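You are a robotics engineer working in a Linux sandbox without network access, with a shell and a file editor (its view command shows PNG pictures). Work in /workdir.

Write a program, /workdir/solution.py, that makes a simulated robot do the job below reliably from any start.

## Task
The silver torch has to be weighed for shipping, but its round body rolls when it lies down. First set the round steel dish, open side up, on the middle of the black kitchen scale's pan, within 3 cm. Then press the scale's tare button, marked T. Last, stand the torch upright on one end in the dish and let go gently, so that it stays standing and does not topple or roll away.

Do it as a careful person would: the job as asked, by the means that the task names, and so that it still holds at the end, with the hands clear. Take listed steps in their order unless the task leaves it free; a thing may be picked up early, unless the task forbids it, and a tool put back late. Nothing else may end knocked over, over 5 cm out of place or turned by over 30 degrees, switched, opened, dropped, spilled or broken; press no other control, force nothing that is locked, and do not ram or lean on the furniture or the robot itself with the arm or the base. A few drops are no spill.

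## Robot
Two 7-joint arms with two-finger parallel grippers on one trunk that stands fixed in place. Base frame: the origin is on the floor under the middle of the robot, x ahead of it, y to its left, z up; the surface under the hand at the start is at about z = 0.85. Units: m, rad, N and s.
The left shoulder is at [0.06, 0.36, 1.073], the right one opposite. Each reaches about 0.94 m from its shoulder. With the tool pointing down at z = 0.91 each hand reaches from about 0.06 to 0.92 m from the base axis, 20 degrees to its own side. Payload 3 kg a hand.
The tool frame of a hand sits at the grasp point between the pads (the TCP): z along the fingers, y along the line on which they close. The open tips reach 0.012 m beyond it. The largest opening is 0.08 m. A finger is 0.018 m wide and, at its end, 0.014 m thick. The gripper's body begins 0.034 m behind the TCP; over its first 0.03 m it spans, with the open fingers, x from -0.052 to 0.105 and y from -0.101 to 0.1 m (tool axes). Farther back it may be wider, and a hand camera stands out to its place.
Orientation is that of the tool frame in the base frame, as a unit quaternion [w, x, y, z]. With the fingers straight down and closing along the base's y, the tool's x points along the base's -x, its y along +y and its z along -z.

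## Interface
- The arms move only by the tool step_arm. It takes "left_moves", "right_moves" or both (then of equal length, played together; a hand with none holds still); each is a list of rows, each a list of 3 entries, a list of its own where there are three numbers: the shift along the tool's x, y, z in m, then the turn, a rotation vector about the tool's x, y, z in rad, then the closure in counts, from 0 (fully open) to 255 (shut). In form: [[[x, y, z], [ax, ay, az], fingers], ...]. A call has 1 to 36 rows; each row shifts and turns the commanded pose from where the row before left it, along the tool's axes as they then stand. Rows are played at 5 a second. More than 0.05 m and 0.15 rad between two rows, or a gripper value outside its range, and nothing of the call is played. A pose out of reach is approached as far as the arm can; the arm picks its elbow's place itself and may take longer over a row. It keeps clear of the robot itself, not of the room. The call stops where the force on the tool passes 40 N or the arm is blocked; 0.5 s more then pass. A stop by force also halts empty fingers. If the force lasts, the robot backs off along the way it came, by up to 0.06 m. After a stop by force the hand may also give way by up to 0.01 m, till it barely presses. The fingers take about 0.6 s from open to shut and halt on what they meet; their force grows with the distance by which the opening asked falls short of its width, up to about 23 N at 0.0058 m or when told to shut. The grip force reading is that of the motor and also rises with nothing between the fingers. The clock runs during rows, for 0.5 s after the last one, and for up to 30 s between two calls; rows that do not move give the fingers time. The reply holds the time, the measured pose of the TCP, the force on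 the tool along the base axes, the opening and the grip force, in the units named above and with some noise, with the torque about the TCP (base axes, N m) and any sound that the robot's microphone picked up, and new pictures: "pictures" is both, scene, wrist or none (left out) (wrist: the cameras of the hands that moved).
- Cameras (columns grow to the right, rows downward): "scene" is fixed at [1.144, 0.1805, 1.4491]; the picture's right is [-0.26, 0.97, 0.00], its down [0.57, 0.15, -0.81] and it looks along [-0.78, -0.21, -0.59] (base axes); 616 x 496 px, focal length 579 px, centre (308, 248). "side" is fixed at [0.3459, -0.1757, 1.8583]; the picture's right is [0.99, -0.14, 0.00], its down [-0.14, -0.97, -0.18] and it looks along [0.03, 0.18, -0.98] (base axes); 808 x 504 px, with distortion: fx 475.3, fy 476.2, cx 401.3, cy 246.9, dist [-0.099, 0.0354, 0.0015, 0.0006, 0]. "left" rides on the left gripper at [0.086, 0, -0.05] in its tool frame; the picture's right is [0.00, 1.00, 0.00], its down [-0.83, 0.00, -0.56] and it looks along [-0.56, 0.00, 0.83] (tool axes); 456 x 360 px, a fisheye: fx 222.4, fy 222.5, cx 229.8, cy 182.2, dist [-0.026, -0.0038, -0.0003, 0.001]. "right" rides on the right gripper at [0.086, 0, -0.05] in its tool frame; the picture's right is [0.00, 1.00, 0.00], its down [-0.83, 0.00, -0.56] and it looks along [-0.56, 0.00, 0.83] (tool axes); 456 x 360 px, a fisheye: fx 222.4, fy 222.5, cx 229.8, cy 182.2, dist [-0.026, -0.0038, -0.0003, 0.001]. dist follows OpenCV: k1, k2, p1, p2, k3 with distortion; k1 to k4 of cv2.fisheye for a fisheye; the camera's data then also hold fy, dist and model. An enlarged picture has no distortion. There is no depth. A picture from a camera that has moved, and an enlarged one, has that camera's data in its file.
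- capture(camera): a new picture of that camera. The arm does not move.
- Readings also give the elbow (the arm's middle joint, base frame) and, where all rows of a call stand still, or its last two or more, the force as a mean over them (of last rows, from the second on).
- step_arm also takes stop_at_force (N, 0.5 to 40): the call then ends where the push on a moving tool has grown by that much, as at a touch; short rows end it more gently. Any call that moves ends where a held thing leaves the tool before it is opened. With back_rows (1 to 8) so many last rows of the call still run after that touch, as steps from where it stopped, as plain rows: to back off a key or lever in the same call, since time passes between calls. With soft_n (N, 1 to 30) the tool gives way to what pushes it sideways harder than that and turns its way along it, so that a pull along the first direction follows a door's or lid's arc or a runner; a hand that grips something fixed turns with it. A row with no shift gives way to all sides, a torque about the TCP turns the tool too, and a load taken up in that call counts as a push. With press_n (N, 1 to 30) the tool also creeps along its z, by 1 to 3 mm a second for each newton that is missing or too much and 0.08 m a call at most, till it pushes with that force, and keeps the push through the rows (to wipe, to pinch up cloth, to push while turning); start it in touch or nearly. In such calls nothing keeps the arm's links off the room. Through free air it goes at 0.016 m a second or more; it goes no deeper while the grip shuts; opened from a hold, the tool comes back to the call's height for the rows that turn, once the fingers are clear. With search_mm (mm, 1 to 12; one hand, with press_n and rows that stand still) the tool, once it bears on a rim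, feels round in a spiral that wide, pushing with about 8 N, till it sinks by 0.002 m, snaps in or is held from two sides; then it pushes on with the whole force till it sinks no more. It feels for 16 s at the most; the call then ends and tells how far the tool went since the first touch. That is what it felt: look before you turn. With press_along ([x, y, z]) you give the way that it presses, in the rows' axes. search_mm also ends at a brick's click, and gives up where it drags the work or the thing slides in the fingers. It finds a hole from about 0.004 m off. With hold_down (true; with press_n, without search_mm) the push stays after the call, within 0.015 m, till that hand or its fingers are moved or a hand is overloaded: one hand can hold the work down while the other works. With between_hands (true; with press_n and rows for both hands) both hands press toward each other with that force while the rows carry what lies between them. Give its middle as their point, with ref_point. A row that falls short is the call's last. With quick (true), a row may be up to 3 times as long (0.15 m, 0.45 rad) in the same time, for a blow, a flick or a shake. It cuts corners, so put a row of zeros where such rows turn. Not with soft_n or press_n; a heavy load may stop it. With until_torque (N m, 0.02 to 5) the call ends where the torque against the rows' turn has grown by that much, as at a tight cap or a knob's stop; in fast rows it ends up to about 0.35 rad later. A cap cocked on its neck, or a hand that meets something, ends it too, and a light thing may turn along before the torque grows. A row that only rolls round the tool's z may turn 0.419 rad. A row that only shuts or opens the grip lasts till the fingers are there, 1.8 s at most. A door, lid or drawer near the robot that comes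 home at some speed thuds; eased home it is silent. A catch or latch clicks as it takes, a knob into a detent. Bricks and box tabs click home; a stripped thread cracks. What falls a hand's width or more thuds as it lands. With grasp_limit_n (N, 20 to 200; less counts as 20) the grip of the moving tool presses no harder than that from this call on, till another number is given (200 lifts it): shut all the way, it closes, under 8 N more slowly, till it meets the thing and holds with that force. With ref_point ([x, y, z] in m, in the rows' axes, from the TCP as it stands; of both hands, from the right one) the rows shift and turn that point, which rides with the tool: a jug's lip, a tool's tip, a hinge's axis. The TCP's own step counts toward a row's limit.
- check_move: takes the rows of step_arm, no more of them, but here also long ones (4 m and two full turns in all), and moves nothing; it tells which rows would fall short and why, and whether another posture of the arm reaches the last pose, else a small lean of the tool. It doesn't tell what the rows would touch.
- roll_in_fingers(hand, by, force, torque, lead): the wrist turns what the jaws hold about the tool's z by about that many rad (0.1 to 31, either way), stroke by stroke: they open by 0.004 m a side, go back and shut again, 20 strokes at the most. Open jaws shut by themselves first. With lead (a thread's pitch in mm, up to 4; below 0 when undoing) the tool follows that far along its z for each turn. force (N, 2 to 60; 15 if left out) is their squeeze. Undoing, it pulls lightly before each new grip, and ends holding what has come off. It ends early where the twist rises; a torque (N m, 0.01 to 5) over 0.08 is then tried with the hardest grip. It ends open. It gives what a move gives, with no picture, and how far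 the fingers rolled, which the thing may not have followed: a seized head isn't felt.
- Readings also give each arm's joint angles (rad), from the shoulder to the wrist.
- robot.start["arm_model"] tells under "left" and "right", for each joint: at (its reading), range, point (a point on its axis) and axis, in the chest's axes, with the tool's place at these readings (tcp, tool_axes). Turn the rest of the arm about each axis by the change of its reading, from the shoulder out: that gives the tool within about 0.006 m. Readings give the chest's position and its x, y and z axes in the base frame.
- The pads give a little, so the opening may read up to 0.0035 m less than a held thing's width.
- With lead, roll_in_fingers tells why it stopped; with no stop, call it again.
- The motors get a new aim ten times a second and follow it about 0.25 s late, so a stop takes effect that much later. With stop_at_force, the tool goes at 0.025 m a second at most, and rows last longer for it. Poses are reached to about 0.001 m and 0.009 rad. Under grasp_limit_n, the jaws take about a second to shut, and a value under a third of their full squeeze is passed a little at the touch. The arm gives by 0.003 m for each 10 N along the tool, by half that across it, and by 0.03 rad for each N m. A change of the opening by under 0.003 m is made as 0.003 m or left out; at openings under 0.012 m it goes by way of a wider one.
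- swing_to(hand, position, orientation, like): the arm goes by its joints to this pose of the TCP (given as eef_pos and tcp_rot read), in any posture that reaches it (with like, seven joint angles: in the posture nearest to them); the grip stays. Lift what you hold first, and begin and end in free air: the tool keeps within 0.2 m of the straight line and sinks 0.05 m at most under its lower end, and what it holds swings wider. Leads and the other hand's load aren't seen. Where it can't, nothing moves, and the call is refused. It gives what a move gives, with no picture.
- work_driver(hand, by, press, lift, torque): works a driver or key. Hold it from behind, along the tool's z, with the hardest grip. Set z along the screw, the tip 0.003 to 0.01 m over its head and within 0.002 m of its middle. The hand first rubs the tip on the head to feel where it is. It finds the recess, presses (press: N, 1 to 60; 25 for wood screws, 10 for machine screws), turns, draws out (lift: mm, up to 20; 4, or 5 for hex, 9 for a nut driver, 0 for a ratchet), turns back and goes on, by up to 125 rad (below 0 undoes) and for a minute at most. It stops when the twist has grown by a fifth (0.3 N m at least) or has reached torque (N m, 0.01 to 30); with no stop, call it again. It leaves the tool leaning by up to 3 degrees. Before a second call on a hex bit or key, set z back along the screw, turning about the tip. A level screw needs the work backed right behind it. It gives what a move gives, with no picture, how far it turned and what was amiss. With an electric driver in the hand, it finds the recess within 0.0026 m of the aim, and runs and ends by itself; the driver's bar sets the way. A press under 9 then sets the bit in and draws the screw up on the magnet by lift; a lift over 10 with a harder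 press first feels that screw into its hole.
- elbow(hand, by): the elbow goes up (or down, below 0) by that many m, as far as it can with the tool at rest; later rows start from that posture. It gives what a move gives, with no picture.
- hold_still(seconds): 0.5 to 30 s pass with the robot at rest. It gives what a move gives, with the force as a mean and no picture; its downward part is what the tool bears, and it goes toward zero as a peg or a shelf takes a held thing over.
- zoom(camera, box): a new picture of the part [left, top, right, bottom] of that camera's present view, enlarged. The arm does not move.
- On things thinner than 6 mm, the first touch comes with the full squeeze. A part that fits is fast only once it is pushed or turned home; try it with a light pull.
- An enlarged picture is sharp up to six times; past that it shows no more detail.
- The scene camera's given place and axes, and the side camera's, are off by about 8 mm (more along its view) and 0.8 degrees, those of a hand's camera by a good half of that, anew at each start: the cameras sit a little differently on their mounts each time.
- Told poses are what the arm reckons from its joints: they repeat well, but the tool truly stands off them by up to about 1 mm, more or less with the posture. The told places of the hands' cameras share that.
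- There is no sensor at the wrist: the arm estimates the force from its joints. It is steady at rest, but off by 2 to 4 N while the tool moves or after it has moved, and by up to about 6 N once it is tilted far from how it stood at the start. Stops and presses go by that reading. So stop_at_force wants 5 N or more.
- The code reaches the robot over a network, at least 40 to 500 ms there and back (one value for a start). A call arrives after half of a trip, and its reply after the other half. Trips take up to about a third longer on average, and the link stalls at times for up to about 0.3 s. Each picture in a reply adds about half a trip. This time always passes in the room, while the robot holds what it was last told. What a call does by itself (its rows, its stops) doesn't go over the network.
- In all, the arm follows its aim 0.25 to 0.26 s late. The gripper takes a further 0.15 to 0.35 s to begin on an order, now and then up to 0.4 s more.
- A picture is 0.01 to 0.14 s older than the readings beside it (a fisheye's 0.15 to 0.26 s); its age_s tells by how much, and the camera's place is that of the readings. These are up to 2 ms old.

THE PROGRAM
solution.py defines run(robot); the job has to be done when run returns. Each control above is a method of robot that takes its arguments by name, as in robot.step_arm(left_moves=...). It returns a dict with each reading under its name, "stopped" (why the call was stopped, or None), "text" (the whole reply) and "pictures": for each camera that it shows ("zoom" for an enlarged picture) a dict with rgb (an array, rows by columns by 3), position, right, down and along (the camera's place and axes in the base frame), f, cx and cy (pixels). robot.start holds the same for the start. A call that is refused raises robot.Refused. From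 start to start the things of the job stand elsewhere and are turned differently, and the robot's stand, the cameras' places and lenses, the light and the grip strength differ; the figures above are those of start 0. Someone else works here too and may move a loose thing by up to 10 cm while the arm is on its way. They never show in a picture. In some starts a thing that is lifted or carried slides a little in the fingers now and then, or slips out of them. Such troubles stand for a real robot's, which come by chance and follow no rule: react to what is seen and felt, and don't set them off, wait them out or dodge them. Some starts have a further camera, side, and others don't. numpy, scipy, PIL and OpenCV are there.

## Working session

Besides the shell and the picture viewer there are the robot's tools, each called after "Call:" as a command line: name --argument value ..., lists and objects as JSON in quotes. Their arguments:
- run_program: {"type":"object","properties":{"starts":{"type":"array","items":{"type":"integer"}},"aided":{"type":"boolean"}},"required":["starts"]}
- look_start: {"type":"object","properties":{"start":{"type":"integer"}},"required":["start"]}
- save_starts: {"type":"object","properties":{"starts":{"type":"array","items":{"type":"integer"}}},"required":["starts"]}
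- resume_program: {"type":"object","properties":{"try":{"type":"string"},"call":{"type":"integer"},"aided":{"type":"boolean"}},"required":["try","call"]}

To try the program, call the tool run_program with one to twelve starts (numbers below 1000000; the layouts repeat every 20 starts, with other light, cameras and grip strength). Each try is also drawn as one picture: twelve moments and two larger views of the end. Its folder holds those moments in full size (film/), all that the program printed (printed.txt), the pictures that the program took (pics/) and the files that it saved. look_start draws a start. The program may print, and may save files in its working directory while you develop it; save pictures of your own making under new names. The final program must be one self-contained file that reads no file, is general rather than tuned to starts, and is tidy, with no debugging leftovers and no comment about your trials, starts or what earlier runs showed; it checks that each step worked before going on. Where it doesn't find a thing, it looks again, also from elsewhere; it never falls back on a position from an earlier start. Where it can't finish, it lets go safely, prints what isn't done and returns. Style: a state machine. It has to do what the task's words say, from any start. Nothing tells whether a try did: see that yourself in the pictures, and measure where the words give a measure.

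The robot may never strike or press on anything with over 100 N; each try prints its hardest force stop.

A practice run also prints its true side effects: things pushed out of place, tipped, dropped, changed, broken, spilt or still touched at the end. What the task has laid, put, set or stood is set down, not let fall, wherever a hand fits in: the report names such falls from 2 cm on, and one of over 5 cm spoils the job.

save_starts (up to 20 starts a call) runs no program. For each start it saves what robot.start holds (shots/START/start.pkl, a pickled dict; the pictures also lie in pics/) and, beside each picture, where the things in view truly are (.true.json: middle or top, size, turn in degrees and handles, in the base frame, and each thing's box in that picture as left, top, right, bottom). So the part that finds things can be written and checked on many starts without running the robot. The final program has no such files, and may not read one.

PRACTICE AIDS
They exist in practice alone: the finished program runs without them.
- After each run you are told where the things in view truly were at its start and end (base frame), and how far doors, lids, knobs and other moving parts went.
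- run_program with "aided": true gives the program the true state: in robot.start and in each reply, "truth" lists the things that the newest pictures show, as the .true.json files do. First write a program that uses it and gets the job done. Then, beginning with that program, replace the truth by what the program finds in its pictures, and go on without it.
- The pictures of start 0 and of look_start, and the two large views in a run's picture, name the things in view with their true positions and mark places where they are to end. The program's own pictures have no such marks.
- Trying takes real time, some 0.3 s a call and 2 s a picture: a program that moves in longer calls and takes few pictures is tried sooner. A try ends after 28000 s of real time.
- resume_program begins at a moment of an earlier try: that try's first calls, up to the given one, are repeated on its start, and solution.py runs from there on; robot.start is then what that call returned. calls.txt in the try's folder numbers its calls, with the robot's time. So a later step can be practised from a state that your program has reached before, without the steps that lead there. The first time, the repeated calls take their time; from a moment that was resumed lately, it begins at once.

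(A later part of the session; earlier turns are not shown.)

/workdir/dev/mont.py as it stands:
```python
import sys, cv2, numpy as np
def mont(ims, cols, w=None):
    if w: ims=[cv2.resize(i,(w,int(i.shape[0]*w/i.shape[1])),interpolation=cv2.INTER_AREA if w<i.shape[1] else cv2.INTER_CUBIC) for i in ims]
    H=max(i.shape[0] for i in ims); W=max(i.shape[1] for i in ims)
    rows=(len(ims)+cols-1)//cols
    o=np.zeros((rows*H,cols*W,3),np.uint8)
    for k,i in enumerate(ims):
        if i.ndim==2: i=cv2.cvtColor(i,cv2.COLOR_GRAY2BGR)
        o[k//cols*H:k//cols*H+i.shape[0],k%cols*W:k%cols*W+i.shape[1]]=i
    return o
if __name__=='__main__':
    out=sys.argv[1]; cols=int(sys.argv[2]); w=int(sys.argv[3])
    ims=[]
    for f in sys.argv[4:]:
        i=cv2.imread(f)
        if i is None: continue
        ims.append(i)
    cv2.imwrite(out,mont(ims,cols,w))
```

Call:
run_program --starts '[4300,4401,4502,4603,4704,4805,4906,5007,5108,5211]'

```text
start 4300: the program ran to its end; ended at 212 s after 157 calls; force stops 0; side effects: none; picture: runs/027_start4300/film.png
truly, at the start (base frame, m): steel parts dish middle [0.385, 0.198, 0.871], turned 73.0 degrees; kitchen scale pan top [0.678, 0.181, 0.868], turned -87.0 degrees; kitchen scale tare button middle [0.577, 0.12, 0.869], slid to -0.0 (shut 0.0, open 0.002); torch middle [0.412, -0.292, 0.872], turned 64.0 degrees; parts dish top [0.385, 0.198, 0.864], turned 73.0 degrees; lid middle [0.59, -0.41, 1.06], turned -70.0 degrees; index card middle [0.58, -0.27, 0.851], turned -85.0 degrees; water bottle middle [0.59, -0.41, 0.956], turned -70.0 degrees; ink pad middle [0.64, -0.09, 0.858], turned -94.0 degrees; rubber stamp middle [0.58, 0.01, 0.889], turned -82.0 degrees; pen middle [0.64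, 0.32, 0.855], turned -10.0 degrees; pencil middle [0.823, -0.067, 0.927], turned -90.0 degrees; pencil middle [0.837, -0.067, 0.927], turned -90.0 degrees; grey laptop right key middle [0.675, 0.473, 0.873], slid to -0.0 (shut 0.0, open 0.002); demo flyer middle [0.435, 0.57, 0.85], its own corners [[0.351, 0.473, 0.85], [0.498, 0.458, 0.85], [0.52, 0.667, 0.85], [0.373, 0.682, 0.85]], 100% lying open; grey laptop down key middle [0.675, 0.491, 0.873], slid to -0.0 (shut 0.0, open 0.002)
truly, at the end (base frame, m): steel parts dish middle [0.679, 0.182, 0.889], turned 45.0 degrees; kitchen scale pan top [0.678, 0.181, 0.868], turned -87.0 degrees; kitchen scale tare button middle [0.577, 0.12, 0.869], slid to -0.0 (shut 0.0, open 0.002); torch middle [0.669, 0.185, 0.964], turned -3.0 degrees; parts dish top [0.679, 0.182, 0.882], turned 45.0 degrees; lid middle [0.59, -0.41, 1.06], turned -70.0 degrees; water bottle middle [0.59, -0.41, 0.956], turned -70.0 degrees; index card middle [0.58, -0.27, 0.851], turned -85.0 degrees; pen middle [0.64, 0.32, 0.855], turned -10.0 degrees; kitchen scale middle [0.66, 0.18, 0.859], turned -87.0 degrees; ink pad middle [0.64, -0.09, 0.858], turned -94.0 degrees; rubber stamp middle [0.58, 0.01, 0.889], turned -82.0 degrees
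truly, parts that move: kitchen scale tare button slides from 0 (shut) to 2 (open) mm: -0 at the start, -0 to 1.5 on the way, -0 at the end; grey laptop right key slides from 0 (shut) to 2 (open) mm: -0 at the start, -0 to -0 on the way, -0 at the end; grey laptop down key slides from 0 (shut) to 2 (open) mm: -0 at the start, -0 to -0 on the way, -0 at the end; grey laptop end key slides from 0 (shut) to 2 (open) mm: -0 at the start, -0 to -0 on the way, -0 at the end; grey laptop pgdn key slides from 0 (shut) to 2 (open) mm: -0 at the start, -0 to -0 on the way, -0 at the end; grey laptop up key slides from 0 (shut) to 2 (open) mm: -0 at the start, -0 to -0 on the way, -0 at the end; grey laptop pgup key slides from 0 (shut) to 2 (open) mm: -0 at the start, -0 to -0 on the way, -0 at the end; right cupboard right door turns from 0 (shut) to 100 (open) degrees: 0 at the start, 0 to 0 on the way, 0 at the end
Setback in close_in: the dish was not found
The dish is not where it was seen before.
Done: the dish is on the pan, the scale is tared and the torch stands in the dish.

start 4401: the program ran to its end; ended at 174 s after 142 calls; force stops 0; side effects: none; picture: runs/027_start4401/film.png
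truly, at the start (base frame, m): steel parts dish middle [0.408, 0.068, 0.871], turned 135.0 degrees; kitchen scale pan top [0.678, 0.181, 0.868], turned -87.0 degrees; kitchen scale tare button middle [0.577, 0.12, 0.869], slid to -0.0 (shut 0.0, open 0.002); torch middle [0.411, -0.248, 0.872], turned -174.0 degrees; parts dish top [0.408, 0.068, 0.864], turned 135.0 degrees; lid middle [0.59, -0.41, 1.06], turned -70.0 degrees; ink pad middle [0.64, -0.09, 0.858], turned -94.0 degrees; index card middle [0.58, -0.27, 0.851], turned -85.0 degrees; pencil middle [0.823, -0.067, 0.927], turned -90.0 degrees; water bottle middle [0.59, -0.41, 0.956], turned -70.0 degrees; pencil middle [0.837, -0.067, 0.927], turned -90.0 degrees; rubber stamp middle [0.58, 0.01, 0.889], turned -82.0 degrees; pen pot middle [0.83, -0.05, 0.899], turned -90.0 degrees; pen middle [0.64, 0.32, 0.855], turned -10.0 degrees; kitchen scale middle [0.66, 0.18, 0.859], turned -87.0 degrees; leaflet tray middle [0.85, -0.3, 0.882], turned -92.0 degrees
truly, at the end (base frame, m): steel parts dish middle [0.682, 0.179, 0.889], turned 162.0 degrees; kitchen scale pan top [0.678, 0.181, 0.868], turned -87.0 degrees; kitchen scale tare button middle [0.577, 0.12, 0.869], slid to -0.0 (shut 0.0, open 0.002); torch middle [0.679, 0.177, 0.964], turned 19.0 degrees; parts dish top [0.682, 0.179, 0.882], turned 162.0 degrees; lid middle [0.59, -0.41, 1.06], turned -70.0 degrees; water bottle middle [0.59, -0.41, 0.956], turned -70.0 degrees; index card middle [0.58, -0.27, 0.851], turned -85.0 degrees; pen middle [0.64, 0.32, 0.855], turned -10.0 degrees; kitchen scale middle [0.66, 0.18, 0.859], turned -87.0 degrees; ink pad middle [0.64, -0.09, 0.858], turned -94.0 degrees; rubber stamp middle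 [0.58, 0.01, 0.889], turned -82.0 degrees
truly, parts that move: kitchen scale tare button slides from 0 (shut) to 2 (open) mm: -0 at the start, -0 to 1.5 on the way, -0 at the end; grey laptop shift key slides from 0 (shut) to 2 (open) mm: -0 at the start, -0 to -0 on the way, -0 at the end; right cupboard left door turns from 0 (shut) to 100 (open) degrees: 0 at the start, 0 to 0 on the way, 0 at the end; grey laptop enter key slides from 0 (shut) to 2 (open) mm: -0 at the start, -0 to -0 on the way, -0 at the end; grey laptop right key slides from 0 (shut) to 2 (open) mm: -0 at the start, -0 to -0 on the way, -0 at the end; grey laptop end key slides from 0 (shut) to 2 (open) mm: -0 at the start, -0 to -0 on the way, -0 at the end; grey laptop pgdn key slides from 0 (shut) to 2 (open) mm: -0 at the start, -0 to -0 on the way, -0 at the end; grey laptop down key slides from 0 (shut) to 2 (open) mm: -0 at the start, -0 to -0 on the way, -0 at the end
Done: the dish is on the pan, the scale is tared and the torch stands in the dish.

start 4502: the program ran to its end; ended at 365 s after 212 calls; force stops 0; side effects: none; picture: runs/027_start4502/film.png
truly, at the start (base frame, m): steel parts dish middle [0.442, 0.217, 0.871], turned 60.0 degrees; kitchen scale pan top [0.728, 0.131, 0.868], turned -87.0 degrees; kitchen scale tare button middle [0.627, 0.071, 0.869], slid to -0.0 (shut 0.0, open 0.002); torch middle [0.461, -0.023, 0.872], turned 176.0 degrees; parts dish top [0.442, 0.217, 0.864], turned 60.0 degrees; demo flyer middle [0.485, 0.52, 0.85], its own corners [[0.4, 0.423, 0.85], [0.548, 0.408, 0.85], [0.57, 0.617, 0.85], [0.422, 0.632, 0.85]], 100% lying open; rubber stamp middle [0.63, -0.04, 0.889], turned -82.0 degrees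; grey laptop right key middle [0.725, 0.423, 0.873], slid to -0.0 (shut 0.0, open 0.002); grey laptop down key middle [0.725, 0.441, 0.873], slid to -0.0 (shut 0.0, open 0.002); grey laptop up key middle [0.724, 0.459, 0.873], slid to -0.0 (shut 0.0, open 0.002); grey laptop left key middle [0.724, 0.477, 0.873], slid to -0.0 (shut 0.0, open 0.002); grey laptop ctrl key middle [0.724, 0.494, 0.873], slid to -0.0 (shut 0.0, open 0.002); grey laptop end key middle [0.742, 0.423, 0.873], slid to -0.0 (shut 0.0, open 0.002); grey laptop alt key middle [0.724, 0.512, 0.873], slid to -0.0 (shut 0.0, open 0.002); pen middle [0.69, 0.27, 0.855], turned -10.0 degrees; grey laptop shift key middle [0.742, 0.457, 0.873], slid to -0.0 (shut 0.0, open 0.002)
truly, at the end (base frame, m): steel parts dish middle [0.73, 0.127, 0.889], turned -2.0 degrees; kitchen scale pan top [0.728, 0.131, 0.868], turned -87.0 degrees; kitchen scale tare button middle [0.627, 0.071, 0.869], slid to -0.0 (shut 0.0, open 0.002); torch middle [0.724, 0.137, 0.964], turned -120.0 degrees; parts dish top [0.73, 0.127, 0.882], turned -2.0 degrees; lid middle [0.64, -0.46, 1.06], turned -70.0 degrees; water bottle middle [0.64, -0.46, 0.956], turned -70.0 degrees; index card middle [0.63, -0.32, 0.851], turned -85.0 degrees; pen middle [0.69, 0.27, 0.855], turned -10.0 degrees; demo flyer middle [0.485, 0.52, 0.85], its own corners [[0.4, 0.423, 0.85], [0.548, 0.408, 0.85], [0.57, 0.617, 0.85], [0.422, 0.632, 0.85]], 100% lying open; rubber stamp middle [0.63, -0.04, 0.889], turned -82.0 degrees; ink pad middle [0.69, -0.14, 0.858], turned -94.0 degrees
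truly, parts that move: kitchen scale tare button slides from 0 (shut) to 2 (open) mm: -0 at the start, -0 to 1.5 on the way, -0 at the end; grey laptop right key slides from 0 (shut) to 2 (open) mm: -0 at the start, -0 to -0 on the way, -0 at the end; grey laptop down key slides from 0 (shut) to 2 (open) mm: -0 at the start, -0 to -0 on the way, -0 at the end; grey laptop up key slides from 0 (shut) to 2 (open) mm: -0 at the start, -0 to -0 on the way, -0 at the end; grey laptop left key slides from 0 (shut) to 2 (open) mm: -0 at the start, -0 to -0 on the way, -0 at the end; grey laptop ctrl key slides from 0 (shut) to 2 (open) mm: -0 at the start, -0 to -0 on the way, -0 at the end; grey laptop end key slides from 0 (shut) to 2 (open) mm: -0 at the start, -0 to -0 on the way, -0 at the end; grey laptop alt key slides from 0 (shut) to 2 (open) mm: -0 at the start, -0 to -0 on the way, -0 at the end
Setback in carry: the load has slipped out of the fingers
Setback in carry: the load has slipped out of the fingers
Setback in carry: the load has slipped out of the fingers
Done: the dish is on the pan, the scale is tared and the torch stands in the dish.

start 4603: the program ran to its end; ended at 514 s after 300 calls; force stops 0; side effects: none; picture: runs/027_start4603/film.png
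truly, at the start (base frame, m): steel parts dish middle [0.4, 0.069, 0.871], turned -140.0 degrees; kitchen scale pan top [0.678, 0.131, 0.868], turned -87.0 degrees; kitchen scale tare button middle [0.577, 0.07, 0.869], slid to -0.0 (shut 0.0, open 0.002); torch middle [0.445, -0.109, 0.872], turned 173.0 degrees; parts dish top [0.4, 0.069, 0.864], turned -140.0 degrees; lid middle [0.59, -0.46, 1.06], turned -70.0 degrees; water bottle middle [0.59, -0.46, 0.956], turned -70.0 degrees; pen middle [0.64, 0.27, 0.855], turned -10.0 degrees; index card middle [0.58, -0.32, 0.851], turned -85.0 degrees; ink pad middle [0.64, -0.14, 0.858], turned -94.0 degrees; pencil middle [0.823, -0.117, 0.927], turned -90.0 degrees; kitchen scale middle [0.66, 0.13, 0.859], turned -87.0 degrees; pencil middle [0.837, -0.117, 0.927], turned -90.0 degrees; grey laptop right key middle [0.675, 0.423, 0.873], slid to -0.0 (shut 0.0, open 0.002); grey laptop end key middle [0.693, 0.423, 0.873], slid to -0.0 (shut 0.0, open 0.002); grey laptop down key middle [0.675, 0.441, 0.873], slid to -0.0 (shut 0.0, open 0.002)
truly, at the end (base frame, m): steel parts dish middle [0.68, 0.124, 0.889], turned -164.0 degrees; kitchen scale pan top [0.678, 0.131, 0.868], turned -87.0 degrees; kitchen scale tare button middle [0.577, 0.07, 0.869], slid to -0.0 (shut 0.0, open 0.002); torch middle [0.677, 0.118, 0.964], turned 123.0 degrees; parts dish top [0.68, 0.124, 0.882], turned -164.0 degrees; lid middle [0.59, -0.46, 1.06], turned -70.0 degrees; water bottle middle [0.59, -0.46, 0.956], turned -70.0 degrees; index card middle [0.58, -0.32, 0.851], turned -85.0 degrees; pen middle [0.64, 0.27, 0.855], turned -10.0 degrees; ink pad middle [0.64, -0.14, 0.858], turned -94.0 degrees; rubber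 stamp middle [0.58, -0.04, 0.889], turned -82.0 degrees; kitchen scale middle [0.66, 0.13, 0.859], turned -87.0 degrees; demo flyer middle [0.435, 0.52, 0.85], its own corners [[0.351, 0.423, 0.85], [0.498, 0.408, 0.85], [0.52, 0.617, 0.85], [0.373, 0.632, 0.85]], 100% lying open; grey laptop right key middle [0.675, 0.423, 0.873], slid to -0.0 (shut 0.0, open 0.002); grey laptop down key middle [0.675, 0.441, 0.873], slid to -0.0 (shut 0.0, open 0.002)
truly, parts that move: kitchen scale tare button slides from 0 (shut) to 2 (open) mm: -0 at the start, -0 to 1.5 on the way, -0 at the end; grey laptop right key slides from 0 (shut) to 2 (open) mm: -0 at the start, -0 to -0 on the way, -0 at the end; grey laptop end key slides from 0 (shut) to 2 (open) mm: -0 at the start, -0 to -0 on the way, -0 at the end; grey laptop down key slides from 0 (shut) to 2 (open) mm: -0 at the start, -0 to -0 on the way, -0 at the end; grey laptop pgdn key slides from 0 (shut) to 2 (open) mm: -0 at the start, -0 to -0 on the way, -0 at the end; grey laptop up key slides from 0 (shut) to 2 (open) mm: -0 at the start, -0 to -0 on the way, -0 at the end; grey laptop shift key slides from 0 (shut) to 2 (open) mm: -0 at the start, -0 to -0 on the way, -0 at the end; grey laptop left key slides from 0 (shut) to 2 (open) mm: -0 at the start, -0 to -0 on the way, -0 at the end
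Setback in carry: the load has slipped out of the fingers
Setback in close_in: the dish was not found
Setback in carry: the load has slipped out of the fingers
Setback in carry: the load has slipped out of the fingers
Setback in carry: the load has slipped out of the fingers
Done: the dish is on the pan, the scale is tared and the torch stands in the dish.

start 4704: the program ran to its end; ended at 484 s after 380 calls; force stops 0; side effects: none; picture: runs/027_start4704/film.png
truly, at the start (base frame, m): steel parts dish middle [0.457, 0.1, 0.871], turned -131.0 degrees; kitchen scale pan top [0.728, 0.181, 0.868], turned -87.0 degrees; kitchen scale tare button middle [0.627, 0.12, 0.869], slid to -0.0 (shut 0.0, open 0.002); torch middle [0.483, -0.161, 0.872], turned -2.0 degrees; parts dish top [0.457, 0.1, 0.864], turned -131.0 degrees; lid middle [0.64, -0.41, 1.06], turned -70.0 degrees; ink pad middle [0.69, -0.09, 0.858], turned -94.0 degrees; index card middle [0.63, -0.27, 0.851], turned -85.0 degrees; rubber stamp middle [0.63, 0.01, 0.889], turned -82.0 degrees; water bottle middle [0.64, -0.41, 0.956], turned -70.0 degrees; pen middle [0.69, 0.32, 0.855], turned -10.0 degrees; kitchen scale middle [0.71, 0.18, 0.859], turned -87.0 degrees; pencil middle [0.873, -0.067, 0.927], turned -90.0 degrees; pencil middle [0.887, -0.067, 0.927], turned -90.0 degrees; pen pot middle [0.88, -0.05, 0.899], turned -90.0 degrees; grey laptop right key middle [0.725, 0.473, 0.873], slid to -0.0 (shut 0.0, open 0.002)
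truly, at the end (base frame, m): steel parts dish middle [0.731, 0.18, 0.889], turned -75.0 degrees; kitchen scale pan top [0.728, 0.181, 0.868], turned -87.0 degrees; kitchen scale tare button middle [0.627, 0.12, 0.869], slid to -0.0 (shut 0.0, open 0.002); torch middle [0.725, 0.181, 0.964], turned -31.0 degrees; parts dish top [0.731, 0.18, 0.882], turned -75.0 degrees; lid middle [0.64, -0.41, 1.06], turned -70.0 degrees; water bottle middle [0.64, -0.41, 0.956], turned -70.0 degrees; index card middle [0.63, -0.27, 0.851], turned -85.0 degrees; pen middle [0.69, 0.32, 0.855], turned -10.0 degrees; rubber stamp middle [0.63, 0.01, 0.889], turned -82.0 degrees; kitchen scale middle [0.71, 0.18, 0.859], turned -87.0 degrees; ink pad middle [0.69, -0.09, 0.858], turned -94.0 degrees
truly, parts that move: kitchen scale tare button slides from 0 (shut) to 2 (open) mm: -0 at the start, -0 to 1.4 on the way, -0 at the end; grey laptop right key slides from 0 (shut) to 2 (open) mm: -0 at the start, -0 to -0 on the way, -0 at the end; grey laptop shift key slides from 0 (shut) to 2 (open) mm: -0 at the start, -0 to -0 on the way, -0 at the end; grey laptop enter key slides from 0 (shut) to 2 (open) mm: -0 at the start, -0 to -0 on the way, -0 at the end; grey laptop backspace key slides from 0 (shut) to 2 (open) mm: -0 at the start, -0 to -0 on the way, -0 at the end; grey laptop end key slides from 0 (shut) to 2 (open) mm: -0 at the start, -0 to -0 on the way, -0 at the end; grey laptop pgdn key slides from 0 (shut) to 2 (open) mm: -0 at the start, -0 to -0 on the way, -0 at the end; right cupboard left door turns from 0 (shut) to 100 (open) degrees: 0 at the start, 0 to 0 on the way, 0 at the end
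Setback in carry: the load has slipped out of the fingers
The torch is not where it was seen before.
The torch is not where it was seen before.
Setback in carry: the load has slipped out of the fingers
Setback in carry: the load has slipped out of the fingers
Done: the dish is on the pan, the scale is tared and the torch stands in the dish.

start 4805: the program ran to its end; ended at 227 s after 179 calls; force stops 0; side effects: none; picture: runs/027_start4805/film.png
truly, at the start (base frame, m): steel parts dish middle [0.418, 0.325, 0.871], turned -55.0 degrees; kitchen scale pan top [0.678, 0.181, 0.868], turned -87.0 degrees; kitchen scale tare button middle [0.577, 0.121, 0.869], slid to -0.0 (shut 0.0, open 0.002); torch middle [0.401, -0.07, 0.872], turned -22.0 degrees; parts dish top [0.418, 0.325, 0.864], turned -55.0 degrees; demo flyer middle [0.435, 0.57, 0.85], its own corners [[0.35, 0.473, 0.85], [0.498, 0.458, 0.85], [0.52, 0.667, 0.85], [0.372, 0.682, 0.85]], 100% lying open; rubber stamp middle [0.58, 0.01, 0.889], turned -82.0 degrees; ink pad middle [0.64, -0.09, 0.858], turned -94.0 degrees; pen middle [0.64, 0.32, 0.855], turned -10.0 degrees; grey laptop right key middle [0.675, 0.473, 0.873], slid to -0.0 (shut 0.0, open 0.002); grey laptop down key middle [0.675, 0.491, 0.873], slid to -0.0 (shut 0.0, open 0.002); grey laptop up key middle [0.674, 0.509, 0.873], slid to -0.0 (shut 0.0, open 0.002); index card middle [0.58, -0.27, 0.851], turned -85.0 degrees; lid middle [0.59, -0.41, 1.06], turned -70.0 degrees; grey laptop left key middle [0.674, 0.527, 0.873], slid to -0.0 (shut 0.0, open 0.002); grey laptop end key middle [0.692, 0.473, 0.873], slid to -0.0 (shut 0.0, open 0.002)
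truly, at the end (base frame, m): steel parts dish middle [0.678, 0.182, 0.889], turned -114.0 degrees; kitchen scale pan top [0.678, 0.181, 0.868], turned -87.0 degrees; kitchen scale tare button middle [0.577, 0.121, 0.869], slid to -0.0 (shut 0.0, open 0.002); torch middle [0.671, 0.18, 0.964], turned 58.0 degrees; parts dish top [0.678, 0.182, 0.882], turned -114.0 degrees; lid middle [0.59, -0.41, 1.06], turned -70.0 degrees; water bottle middle [0.59, -0.41, 0.956], turned -70.0 degrees; index card middle [0.58, -0.27, 0.851], turned -85.0 degrees; pen middle [0.64, 0.32, 0.855], turned -10.0 degrees; kitchen scale middle [0.66, 0.18, 0.859], turned -87.0 degrees; ink pad middle [0.64, -0.09, 0.858], turned -94.0 degrees; rubber stamp middle [0.58, 0.01, 0.889], turned -82.0 degrees
truly, parts that move: kitchen scale tare button slides from 0 (shut) to 2 (open) mm: -0 at the start, -0 to 1.5 on the way, -0 at the end; grey laptop right key slides from 0 (shut) to 2 (open) mm: -0 at the start, -0 to -0 on the way, -0 at the end; grey laptop down key slides from 0 (shut) to 2 (open) mm: -0 at the start, -0 to -0 on the way, -0 at the end; grey laptop up key slides from 0 (shut) to 2 (open) mm: -0 at the start, -0 to -0 on the way, -0 at the end; grey laptop left key slides from 0 (shut) to 2 (open) mm: -0 at the start, -0 to -0 on the way, -0 at the end; grey laptop end key slides from 0 (shut) to 2 (open) mm: -0 at the start, -0 to -0 on the way, -0 at the end; grey laptop pgdn key slides from 0 (shut) to 2 (open) mm: -0 at the start, -0 to -0 on the way, -0 at the end; grey laptop shift key slides from 0 (shut) to 2 (open) mm: -0 at the start, -0 to -0 on the way, -0 at the end
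Setback in close_in: the dish was not found
Setback in carry: the load has slipped out of the fingers
Done: the dish is on the pan, the scale is tared and the torch stands in the dish.

start 4906: the program ran to its end; ended at 198 s after 138 calls; force stops 0; side effects: none; picture: runs/027_start4906/film.png
truly, at the start (base frame, m): steel parts dish middle [0.434, 0.144, 0.871], turned -105.0 degrees; kitchen scale pan top [0.728, 0.131, 0.868], turned -87.0 degrees; kitchen scale tare button middle [0.627, 0.07, 0.869], slid to -0.0 (shut 0.0, open 0.002); torch middle [0.48, -0.302, 0.872], turned 135.0 degrees; parts dish top [0.434, 0.144, 0.864], turned -105.0 degrees; lid middle [0.64, -0.46, 1.06], turned -70.0 degrees; ink pad middle [0.69, -0.14, 0.858], turned -94.0 degrees; rubber stamp middle [0.63, -0.04, 0.889], turned -82.0 degrees; index card middle [0.63, -0.32, 0.851], turned -85.0 degrees; water bottle middle [0.64, -0.46, 0.956], turned -70.0 degrees; pen middle [0.69, 0.27, 0.855], turned -10.0 degrees; kitchen scale middle [0.71, 0.13, 0.859], turned -87.0 degrees; demo flyer middle [0.485, 0.52, 0.85], its own corners [[0.401, 0.423, 0.85], [0.548, 0.408, 0.85], [0.57, 0.617, 0.85], [0.423, 0.632, 0.85]], 100% lying open; pencil middle [0.873, -0.117, 0.927], turned -90.0 degrees; grey laptop right key middle [0.725, 0.423, 0.873], slid to -0.0 (shut 0.0, open 0.002); pencil middle [0.887, -0.117, 0.927], turned -90.0 degrees
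truly, at the end (base frame, m): steel parts dish middle [0.736, 0.126, 0.889], turned -75.0 degrees; kitchen scale pan top [0.728, 0.131, 0.868], turned -87.0 degrees; kitchen scale tare button middle [0.627, 0.07, 0.869], slid to -0.0 (shut 0.0, open 0.002); torch middle [0.74, 0.121, 0.964], turned -20.0 degrees; parts dish top [0.736, 0.126, 0.882], turned -75.0 degrees; water bottle middle [0.64, -0.46, 0.956], turned -70.0 degrees; index card middle [0.63, -0.32, 0.851], turned -85.0 degrees; pen middle [0.69, 0.27, 0.855], turned -10.0 degrees; demo flyer middle [0.485, 0.52, 0.85], its own corners [[0.401, 0.423, 0.85], [0.548, 0.408, 0.85], [0.57, 0.617, 0.85], [0.423, 0.632, 0.85]], 100% lying open; rubber stamp middle [0.63, -0.04, 0.889], turned -82.0 degrees; ink pad middle [0.69, -0.14, 0.858], turned -94.0 degrees
truly, parts that move: kitchen scale tare button slides from 0 (shut) to 2 (open) mm: -0 at the start, -0 to 1.4 on the way, -0 at the end; grey laptop right key slides from 0 (shut) to 2 (open) mm: -0 at the start, -0 to -0 on the way, -0 at the end; grey laptop shift key slides from 0 (shut) to 2 (open) mm: -0 at the start, -0 to -0 on the way, -0 at the end; grey laptop enter key slides from 0 (shut) to 2 (open) mm: -0 at the start, -0 to -0 on the way, -0 at the end; grey laptop backslash key slides from 0 (shut) to 2 (open) mm: -0 at the start, -0 to -0 on the way, -0 at the end; grey laptop backspace key slides from 0 (shut) to 2 (open) mm: -0 at the start, -0 to -0 on the way, -0 at the end; grey laptop end key slides from 0 (shut) to 2 (open) mm: -0 at the start, -0 to -0 on the way, -0 at the end; grey laptop pgdn key slides from 0 (shut) to 2 (open) mm: -0 at the start, -0 to -0 on the way, -0 at the end
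Done: the dish is on the pan, the scale is tared and the torch stands in the dish.

start 5007: the program ran to its end; ended at 596 s after 349 calls; force stops 0; side effects: none; picture: runs/027_start5007/film.png
truly, at the start (base frame, m): steel parts dish middle [0.359, 0.132, 0.871], turned 89.0 degrees; kitchen scale pan top [0.628, 0.131, 0.868], turned -87.0 degrees; kitchen scale tare button middle [0.527, 0.07, 0.869], slid to -0.0 (shut 0.0, open 0.002); torch middle [0.342, -0.072, 0.872], turned -79.0 degrees; parts dish top [0.359, 0.132, 0.864], turned 89.0 degrees; pen middle [0.59, 0.27, 0.855], turned -10.0 degrees; rubber stamp middle [0.53, -0.04, 0.889], turned -82.0 degrees; kitchen scale middle [0.61, 0.13, 0.859], turned -87.0 degrees; ink pad middle [0.59, -0.14, 0.858], turned -94.0 degrees; grey laptop right key middle [0.625, 0.423, 0.873], slid to -0.0 (shut 0.0, open 0.002); grey laptop end key middle [0.643, 0.423, 0.873], slid to -0.0 (shut 0.0, open 0.002); grey laptop down key middle [0.625, 0.441, 0.873], slid to -0.0 (shut 0.0, open 0.002); pencil middle [0.773, -0.117, 0.927], turned -90.0 degrees; grey laptop pgdn key middle [0.66, 0.423, 0.873], slid to -0.0 (shut 0.0, open 0.002); grey laptop up key middle [0.624, 0.459, 0.873], slid to -0.0 (shut 0.0, open 0.002); grey laptop shift key middle [0.642, 0.457, 0.873], slid to -0.0 (shut 0.0, open 0.002)
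truly, at the end (base frame, m): steel parts dish middle [0.626, 0.129, 0.889], turned 30.0 degrees; kitchen scale pan top [0.628, 0.131, 0.868], turned -87.0 degrees; kitchen scale tare button middle [0.527, 0.071, 0.869], slid to -0.0 (shut 0.0, open 0.002); torch middle [0.618, 0.133, 0.964], turned -24.0 degrees; parts dish top [0.626, 0.129, 0.882], turned 30.0 degrees; lid middle [0.54, -0.46, 1.06], turned -70.0 degrees; water bottle middle [0.54, -0.46, 0.956], turned -70.0 degrees; index card middle [0.53, -0.32, 0.851], turned -85.0 degrees; pen middle [0.59, 0.27, 0.855], turned -10.0 degrees; ink pad middle [0.59, -0.14, 0.858], turned -94.0 degrees; rubber stamp middle [0.53, -0.04, 0.889], turned -82.0 degrees; kitchen scale middle [0.61, 0.13, 0.859], turned -87.0 degrees; grey laptop right key middle [0.625, 0.423, 0.873], slid to -0.0 (shut 0.0, open 0.002); grey laptop down key middle [0.625, 0.441, 0.873], slid to -0.0 (shut 0.0, open 0.002); demo flyer middle [0.385, 0.52, 0.85], its own corners [[0.301, 0.423, 0.85], [0.448, 0.408, 0.85], [0.47, 0.617, 0.85], [0.323, 0.632, 0.85]], 100% lying open; grey laptop end key middle [0.643, 0.423, 0.873], slid to -0.0 (shut 0.0, open 0.002)
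truly, parts that move: kitchen scale tare button slides from 0 (shut) to 2 (open) mm: -0 at the start, -0 to 1.5 on the way, -0 at the end; grey laptop right key slides from 0 (shut) to 2 (open) mm: -0 at the start, -0 to -0 on the way, -0 at the end; grey laptop end key slides from 0 (shut) to 2 (open) mm: -0 at the start, -0 to -0 on the way, -0 at the end; grey laptop down key slides from 0 (shut) to 2 (open) mm: -0 at the start, -0 to -0 on the way, -0 at the end; grey laptop pgdn key slides from 0 (shut) to 2 (open) mm: -0 at the start, -0 to -0 on the way, -0 at the end; grey laptop up key slides from 0 (shut) to 2 (open) mm: -0 at the start, -0 to -0 on the way, -0 at the end; grey laptop shift key slides from 0 (shut) to 2 (open) mm: -0 at the start, -0 to -0 on the way, -0 at the end; grey laptop ctrl key slides from 0 (shut) to 2 (open) mm: -0 at the start, -0 to -0 on the way, -0 at the end
Setback in carry: the load has slipped out of the fingers
Setback in carry: the load has slipped out of the fingers
Setback in set_down: nothing was felt where a touch was due
The dish is not where it was seen before.
Done: the dish is on the pan, the scale is tared and the torch stands in the dish.

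start 5108: the program ran to its end; ended at 185 s after 141 calls; force stops 0; side effects: none; picture: runs/027_start5108/film.png
truly, at the start (base frame, m): steel parts dish middle [0.485, 0.277, 0.871], turned 96.0 degrees; kitchen scale pan top [0.728, 0.131, 0.868], turned -87.0 degrees; kitchen scale tare button middle [0.627, 0.07, 0.869], slid to -0.0 (shut 0.0, open 0.002); torch middle [0.464, 0.007, 0.872], turned -160.0 degrees; parts dish top [0.485, 0.277, 0.864], turned 96.0 degrees; rubber stamp middle [0.63, -0.04, 0.889], turned -82.0 degrees; ink pad middle [0.69, -0.14, 0.858], turned -94.0 degrees; pencil middle [0.873, -0.117, 0.927], turned -90.0 degrees; kitchen scale middle [0.71, 0.13, 0.859], turned -87.0 degrees; pencil middle [0.887, -0.117, 0.927], turned -90.0 degrees; demo flyer middle [0.485, 0.52, 0.85], its own corners [[0.401, 0.423, 0.85], [0.548, 0.408, 0.85], [0.57, 0.617, 0.85], [0.423, 0.632, 0.85]], 100% lying open; pen middle [0.69, 0.27, 0.855], turned -10.0 degrees; pen pot middle [0.88, -0.1, 0.899], turned -90.0 degrees; grey laptop right key middle [0.725, 0.423, 0.873], slid to -0.0 (shut 0.0, open 0.002); grey laptop down key middle [0.725, 0.441, 0.873], slid to -0.0 (shut 0.0, open 0.002); grey laptop up key middle [0.724, 0.459, 0.873], slid to -0.0 (shut 0.0, open 0.002)
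truly, at the end (base frame, m): steel parts dish middle [0.724, 0.135, 0.889], turned 121.0 degrees; kitchen scale pan top [0.728, 0.131, 0.868], turned -87.0 degrees; kitchen scale tare button middle [0.627, 0.07, 0.869], slid to -0.0 (shut 0.0, open 0.002); torch middle [0.717, 0.127, 0.964], turned 54.0 degrees; parts dish top [0.724, 0.135, 0.882], turned 121.0 degrees; lid middle [0.64, -0.46, 1.06], turned -70.0 degrees; water bottle middle [0.64, -0.46, 0.956], turned -70.0 degrees; index card middle [0.63, -0.32, 0.851], turned -85.0 degrees; pen middle [0.69, 0.27, 0.855], turned -10.0 degrees; demo flyer middle [0.485, 0.52, 0.85], its own corners [[0.401, 0.423, 0.85], [0.548, 0.408, 0.85], [0.57, 0.617, 0.85], [0.423, 0.632, 0.85]], 100% lying open; rubber stamp middle [0.63, -0.04, 0.889], turned -82.0 degrees; ink pad middle [0.69, -0.14, 0.858], turned -94.0 degrees
truly, parts that move: kitchen scale tare button slides from 0 (shut) to 2 (open) mm: -0 at the start, -0 to 1.5 on the way, -0 at the end; grey laptop right key slides from 0 (shut) to 2 (open) mm: -0 at the start, -0 to -0 on the way, -0 at the end; grey laptop down key slides from 0 (shut) to 2 (open) mm: -0 at the start, -0 to -0 on the way, -0 at the end; grey laptop up key slides from 0 (shut) to 2 (open) mm: -0 at the start, -0 to -0 on the way, -0 at the end; grey laptop end key slides from 0 (shut) to 2 (open) mm: -0 at the start, -0 to -0 on the way, -0 at the end; grey laptop pgdn key slides from 0 (shut) to 2 (open) mm: -0 at the start, -0 to -0 on the way, -0 at the end; grey laptop shift key slides from 0 (shut) to 2 (open) mm: -0 at the start, -0 to -0 on the way, -0 at the end; grey laptop left key slides from 0 (shut) to 2 (open) mm: -0 at the start, -0 to -0 on the way, -0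 at the end
The dish is not where it was seen before.
Done: the dish is on the pan, the scale is tared and the torch stands in the dish.

start 5211: the program ran to its end; ended at 234 s after 154 calls; force stops 0; side effects: none; picture: runs/027_start5211/film.png
truly, at the start (base frame, m): steel parts dish middle [0.389, 0.084, 0.871], turned 90.0 degrees; kitchen scale pan top [0.678, 0.181, 0.868], turned -87.0 degrees; kitchen scale tare button middle [0.577, 0.121, 0.869], slid to -0.0 (shut 0.0, open 0.002); torch middle [0.44, -0.209, 0.872], turned 78.0 degrees; parts dish top [0.389, 0.084, 0.864], turned 90.0 degrees; lid middle [0.59, -0.41, 1.06], turned -70.0 degrees; water bottle middle [0.59, -0.41, 0.956], turned -70.0 degrees; index card middle [0.58, -0.27, 0.851], turned -85.0 degrees; ink pad middle [0.64, -0.09, 0.858], turned -94.0 degrees; pen middle [0.64, 0.32, 0.855], turned -10.0 degrees; rubber stamp middle [0.58, 0.01, 0.889], turned -82.0 degrees; kitchen scale middle [0.66, 0.18, 0.859], turned -87.0 degrees; demo flyer middle [0.435, 0.57, 0.85], its own corners [[0.35, 0.473, 0.85], [0.498, 0.458, 0.85], [0.52, 0.667, 0.85], [0.372, 0.682, 0.85]], 100% lying open; grey laptop right key middle [0.675, 0.473, 0.873], slid to -0.0 (shut 0.0, open 0.002); pencil middle [0.823, -0.067, 0.927], turned -90.0 degrees; grey laptop down key middle [0.675, 0.491, 0.873], slid to -0.0 (shut 0.0, open 0.002)
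truly, at the end (base frame, m): steel parts dish middle [0.678, 0.18, 0.889], turned 91.0 degrees; kitchen scale pan top [0.678, 0.181, 0.868], turned -87.0 degrees; kitchen scale tare button middle [0.577, 0.121, 0.869], slid to -0.0 (shut 0.0, open 0.002); torch middle [0.665, 0.176, 0.964], turned 6.0 degrees; parts dish top [0.678, 0.18, 0.882], turned 91.0 degrees; water bottle middle [0.59, -0.41, 0.956], turned -70.0 degrees; index card middle [0.58, -0.27, 0.851], turned -85.0 degrees; pen middle [0.64, 0.32, 0.855], turned -10.0 degrees; kitchen scale middle [0.66, 0.18, 0.859], turned -87.0 degrees; ink pad middle [0.64, -0.09, 0.858], turned -94.0 degrees; rubber stamp middle [0.58, 0.01, 0.889], turned -82.0 degrees
truly, parts that move: kitchen scale tare button slides from 0 (shut) to 2 (open) mm: -0 at the start, -0 to 1.5 on the way, -0 at the end; grey laptop right key slides from 0 (shut) to 2 (open) mm: -0 at the start, -0 to -0 on the way, -0 at the end; grey laptop down key slides from 0 (shut) to 2 (open) mm: -0 at the start, -0 to -0 on the way, -0 at the end; grey laptop shift key slides from 0 (shut) to 2 (open) mm: -0 at the start, -0 to -0 on the way, -0 at the end; grey laptop enter key slides from 0 (shut) to 2 (open) mm: -0 at the start, -0 to -0 on the way, -0 at the end; grey laptop backslash key slides from 0 (shut) to 2 (open) mm: -0 at the start, -0 to -0 on the way, -0 at the end; grey laptop backspace key slides from 0 (shut) to 2 (open) mm: -0 at the start, -0 to -0 on the way, -0 at the end; grey laptop end key slides from 0 (shut) to 2 (open) mm: -0 at the start, -0 to -0 on the way, -0 at the end
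The dish is not where it was seen before.
The dish is not where it was seen before.
Done: the dish is on the pan, the scale is tared and the torch stands in the dish.
```

View /workdir/runs/027_start5007/film.png

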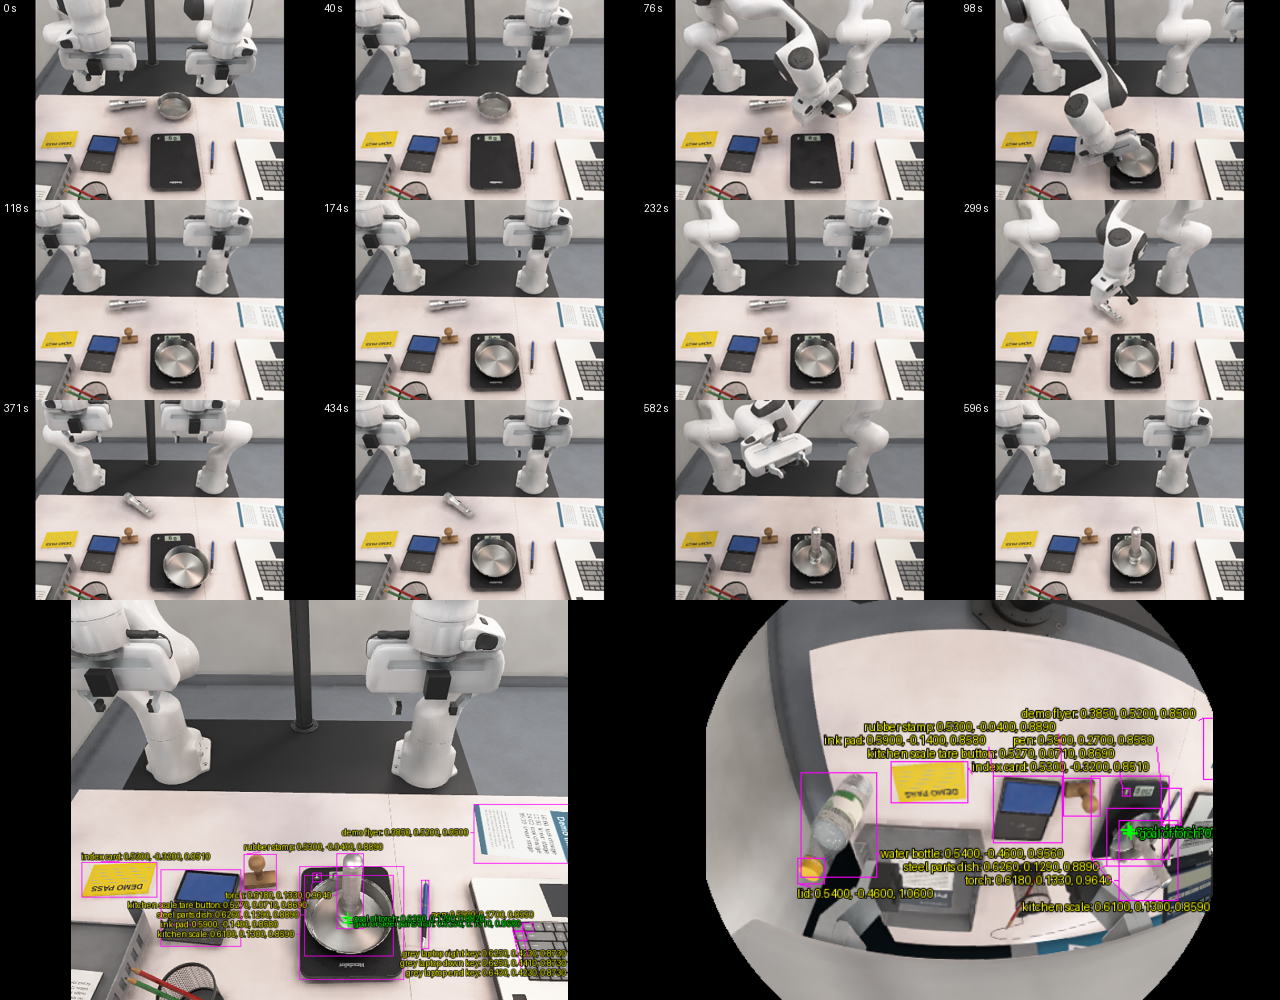

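```bash
cd /workdir; cat /tmp/q.py; cat /tmp/t7.py; ls runs/027_start5007 runs/027_start5007/film; ls runs/027_start5007/pics | wc -l; head -c 1500 runs/027_start5007/calls.txt; python /tmp/t7.py 'runs/027*' 2>&1 | tail -30
```

```text
import sys,glob,cv2,numpy as np; sys.path.insert(0,'/workdir/dev')
from mont import mont
ims=[]
for a in sys.argv[2:]:
    s,ns=a.split(':')
    for n in ns.split(','):
        f=glob.glob('/workdir/runs/*_start%s/pics/%03d_*.png'%(s,int(n)))[-1]; im=cv2.imread(f)
        k=270/im.shape[0]; im=cv2.resize(im,None,fx=k,fy=k,interpolation=cv2.INTER_AREA)[:270,:342]; im=np.pad(im,((0,270-im.shape[0]),(0,342-im.shape[1]),(0,0))).copy()
        cv2.putText(im,s+':'+n,(2,14),0,0.5,(0,255,255)); ims.append(im)
cv2.imwrite('/tmp/x.png',mont(ims,int(sys.argv[1])))
import sys; sys.path.insert(0,'/workdir/dev')
from off import *
import glob
for r in sys.argv[1:]:
  for path in sorted(glob.glob('/workdir/runs/'+r)):
    try: log=pickle.load(open(path+'/log.pkl','rb'))
    except Exception: continue
    for i,(n,kw,d) in enumerate(log):
        if 'left the tool' in (d.get('stopped') or ''):
            side='left' if 'left_moves' in kw else 'right'; p=[x[2] for x in log[:i] if side+'_width' in x[2]][-1]
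            w,x,y,z=d[side+'_tcp_rot']; R=Rotation.from_quat((x,y,z,w)).as_matrix()
            print(path[14:],i,side,d['stopped'][:18],'of',len(kw[side+'_moves']),'w',p[side+'_width'],'F',p[side+'_grasp_force'],'pos',np.round(d[side+'_eef_pos'],2),'tilt',round(np.degrees(np.arccos(-R[2,2]))),'t',d['time_s'])
runs/027_start5007:
calls.txt
film
film.png
pics
printed.txt
solution.py

runs/027_start5007/film:
00_0s.png
01_40s.png
02_76s.png
03_98s.png
04_118s.png
05_174s.png
06_232s.png
07_299s.png
08_371s.png
09_434s.png
10_582s.png
11_596s.png
352
1 1.9 s step_arm
2 3.4 s swing_to
3 5.3 s swing_to
4 5.6 s capture
5 6.4 s capture
6 7.2 s capture
7 22.8 s zoom
8 24.4 s zoom
9 39.6 s zoom
10 40.9 s zoom
11 42.2 s zoom
12 43.5 s zoom
13 44.8 s zoom
14 46.1 s zoom
15 52.5 s swing_to
16 54.6 s swing_to
17 55.0 s check_move
18 56.8 s step_arm
19 57.0 s capture
20 59.0 s step_arm
21 60.3 s step_arm
22 60.6 s capture
23 63.8 s step_arm
24 65.2 s step_arm
25 66.5 s step_arm
26 66.8 s capture
27 68.2 s step_arm
28 68.5 s capture
29 70.0 s step_arm
30 70.3 s capture
31 71.7 s step_arm
32 72.0 s capture
33 73.5 s step_arm
34 73.8 s capture
35 75.2 s step_arm
36 75.5 s capture
37 77.0 s step_arm
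38 77.3 s capture
39 78.8 s step_arm
40 79.1 s capture
41 80.5 s step_arm
42 80.8 s capture
43 82.3 s step_arm
44 82.6 s capture
45 84.0 s step_arm
46 84.3 s capture
47 85.8 s step_arm
48 86.1 s capture
49 87.5 s step_arm
50 87.8 s capture
51 89.2 s step_arm
52 89.6 s capture
53 90.9 s step_arm
54 91.2 s capture
55 92.5 s step_arm
56 92.8 s capture
57 97.6 s step_arm
58 97.9 s capture
59 99.6 s step_arm
60 101.2 s step_arm
61 103.2 s step_arm
62 106.0 s swing_to
63 107.4 s step_arm
64 109.8 s swing_to
65 110.1 s capture
66 110.8 s capture
67 111.5 s capture
68 112.0 s zoom
69 112.8 s zoom
70 113.4 s zoom
71 114.7 s zoom
72 117.2 s zoom
73 118.5 s zoom
74 132.2 s zoom
75 133.5 s zoom
76 134.8 s zoom
77 136.2 s zoom
78 137.4 s zoom
79 138.7 s zoom
80 142.5 s swing_to
81 146.2 s swing_to
82 146.5 s check_move
83 148.1 s step_arm
84 148.4 s capt
```

```bash
cd /workdir; awk '$2>285 && $2<385' runs/027_start5007/calls.txt | awk '{printf "%s:%s:%s ", $1,$2,substr($4,1,4)}'; echo; ls runs/027_start5007/pics | grep png | tr '\n' ' ' | sed 's/.png//g'
```

```text
167:285.2:zoom 168:291.0:swin 169:294.6:swin 170:294.9:chec 171:296.6:step 172:297.0:capt 173:299.1:step 174:300.4:step 175:300.8:capt 176:304.0:step 177:306.1:step 178:307.3:step 179:307.6:capt 180:308.9:step 181:309.2:capt 182:310.5:step 183:310.8:capt 184:312.1:step 185:312.4:capt 186:314.8:step 187:315.1:capt 188:317.4:step 189:317.7:capt 190:319.6:step 191:319.9:capt 192:321.8:step 193:322.1:capt 194:324.0:step 195:324.3:capt 196:325.9:step 197:326.2:capt 198:327.9:step 199:328.2:capt 200:336.5:step 201:338.7:step 202:346.7:step 203:354.4:step 204:357.2:step 205:358.6:step 206:360.2:step 207:362.2:step 208:366.0:swin 209:367.2:step 210:369.0:swin 211:369.3:capt 212:370.1:capt 213:370.8:capt 214:371.3:zoom 215:372.1:zoom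 216:372.8:zoom 217:379.1:swin 218:381.4:swin 219:381.7:chec 220:383.3:step 221:383.6:capt 
000_left 000_right 000_scene 000_side 005_left 006_right 007_scene 008_zoom 010_zoom 011_zoom 013_zoom 014_zoom 015_zoom 016_zoom 018_zoom 024_right 028_right 033_right 035_right 037_right 040_right 042_right 044_right 047_right 049_right 051_right 054_right 056_right 058_right 061_right 063_right 065_right 068_right 071_right 080_left 081_right 082_scene 083_zoom 084_zoom 085_zoom 086_zoom 087_zoom 088_zoom 090_zoom 092_zoom 093_zoom 094_zoom 095_zoom 096_zoom 102_left 106_left 116_left 117_right 118_scene 119_zoom 120_zoom 121_zoom 122_zoom 123_zoom 124_zoom 125_zoom 127_zoom 128_zoom 129_zoom 130_zoom 131_zoom 132_zoom 138_left 141_left 153_left 154_right 155_scene 156_zoom 157_zoom 158_zoom 159_zoom 160_zoom 161_zoom 167_left 170_left 174_left 177_left 179_left 181_left 190_left 191_right 192_scene 193_zoom 194_zoom 195_zoom 200_left 204_left 208_left 210_left 212_left 214_left 216_left 219_left 221_left 223_left 225_left 227_left 229_left 243_left 244_right 245_scene 246_zoom 247_zoom 248_zoom 253_left 260_left 263_left 267_left 269_left 271_left 273_left 275_left 278_left 280_left 282_left 284_left 291_left 292_right 294_scene 295_zoom 296_zoom 297_zoom 298_zoom 299_zoom 300_zoom 301_zoom 302_zoom 303_zoom 305_zoom 306_zoom 307_zoom 312_left 315_left 316_zoom 325_left 326_right 327_scene 328_zoom 329_zoom 330_zoom 331_zoom 332_zoom 333_zoom 334_zoom 335_zoom 336_zoom 337_zoom 339_zoom 340_zoom 341_zoom 346_left 349_left 353_left 356_left 358_left 360_left 362_left 364_left 366_left 368_left 370_left 372_left 374_left 382_left 383_right 384_scene 385_zoom 386_zoom 387_zoom 388_zoom 389_zoom 
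```

```bash
cd /workdir; python /tmp/q.py 4 5007:192,204,208,212,216,219,221,223,225,227,229,245
```

```text
(no output)
```

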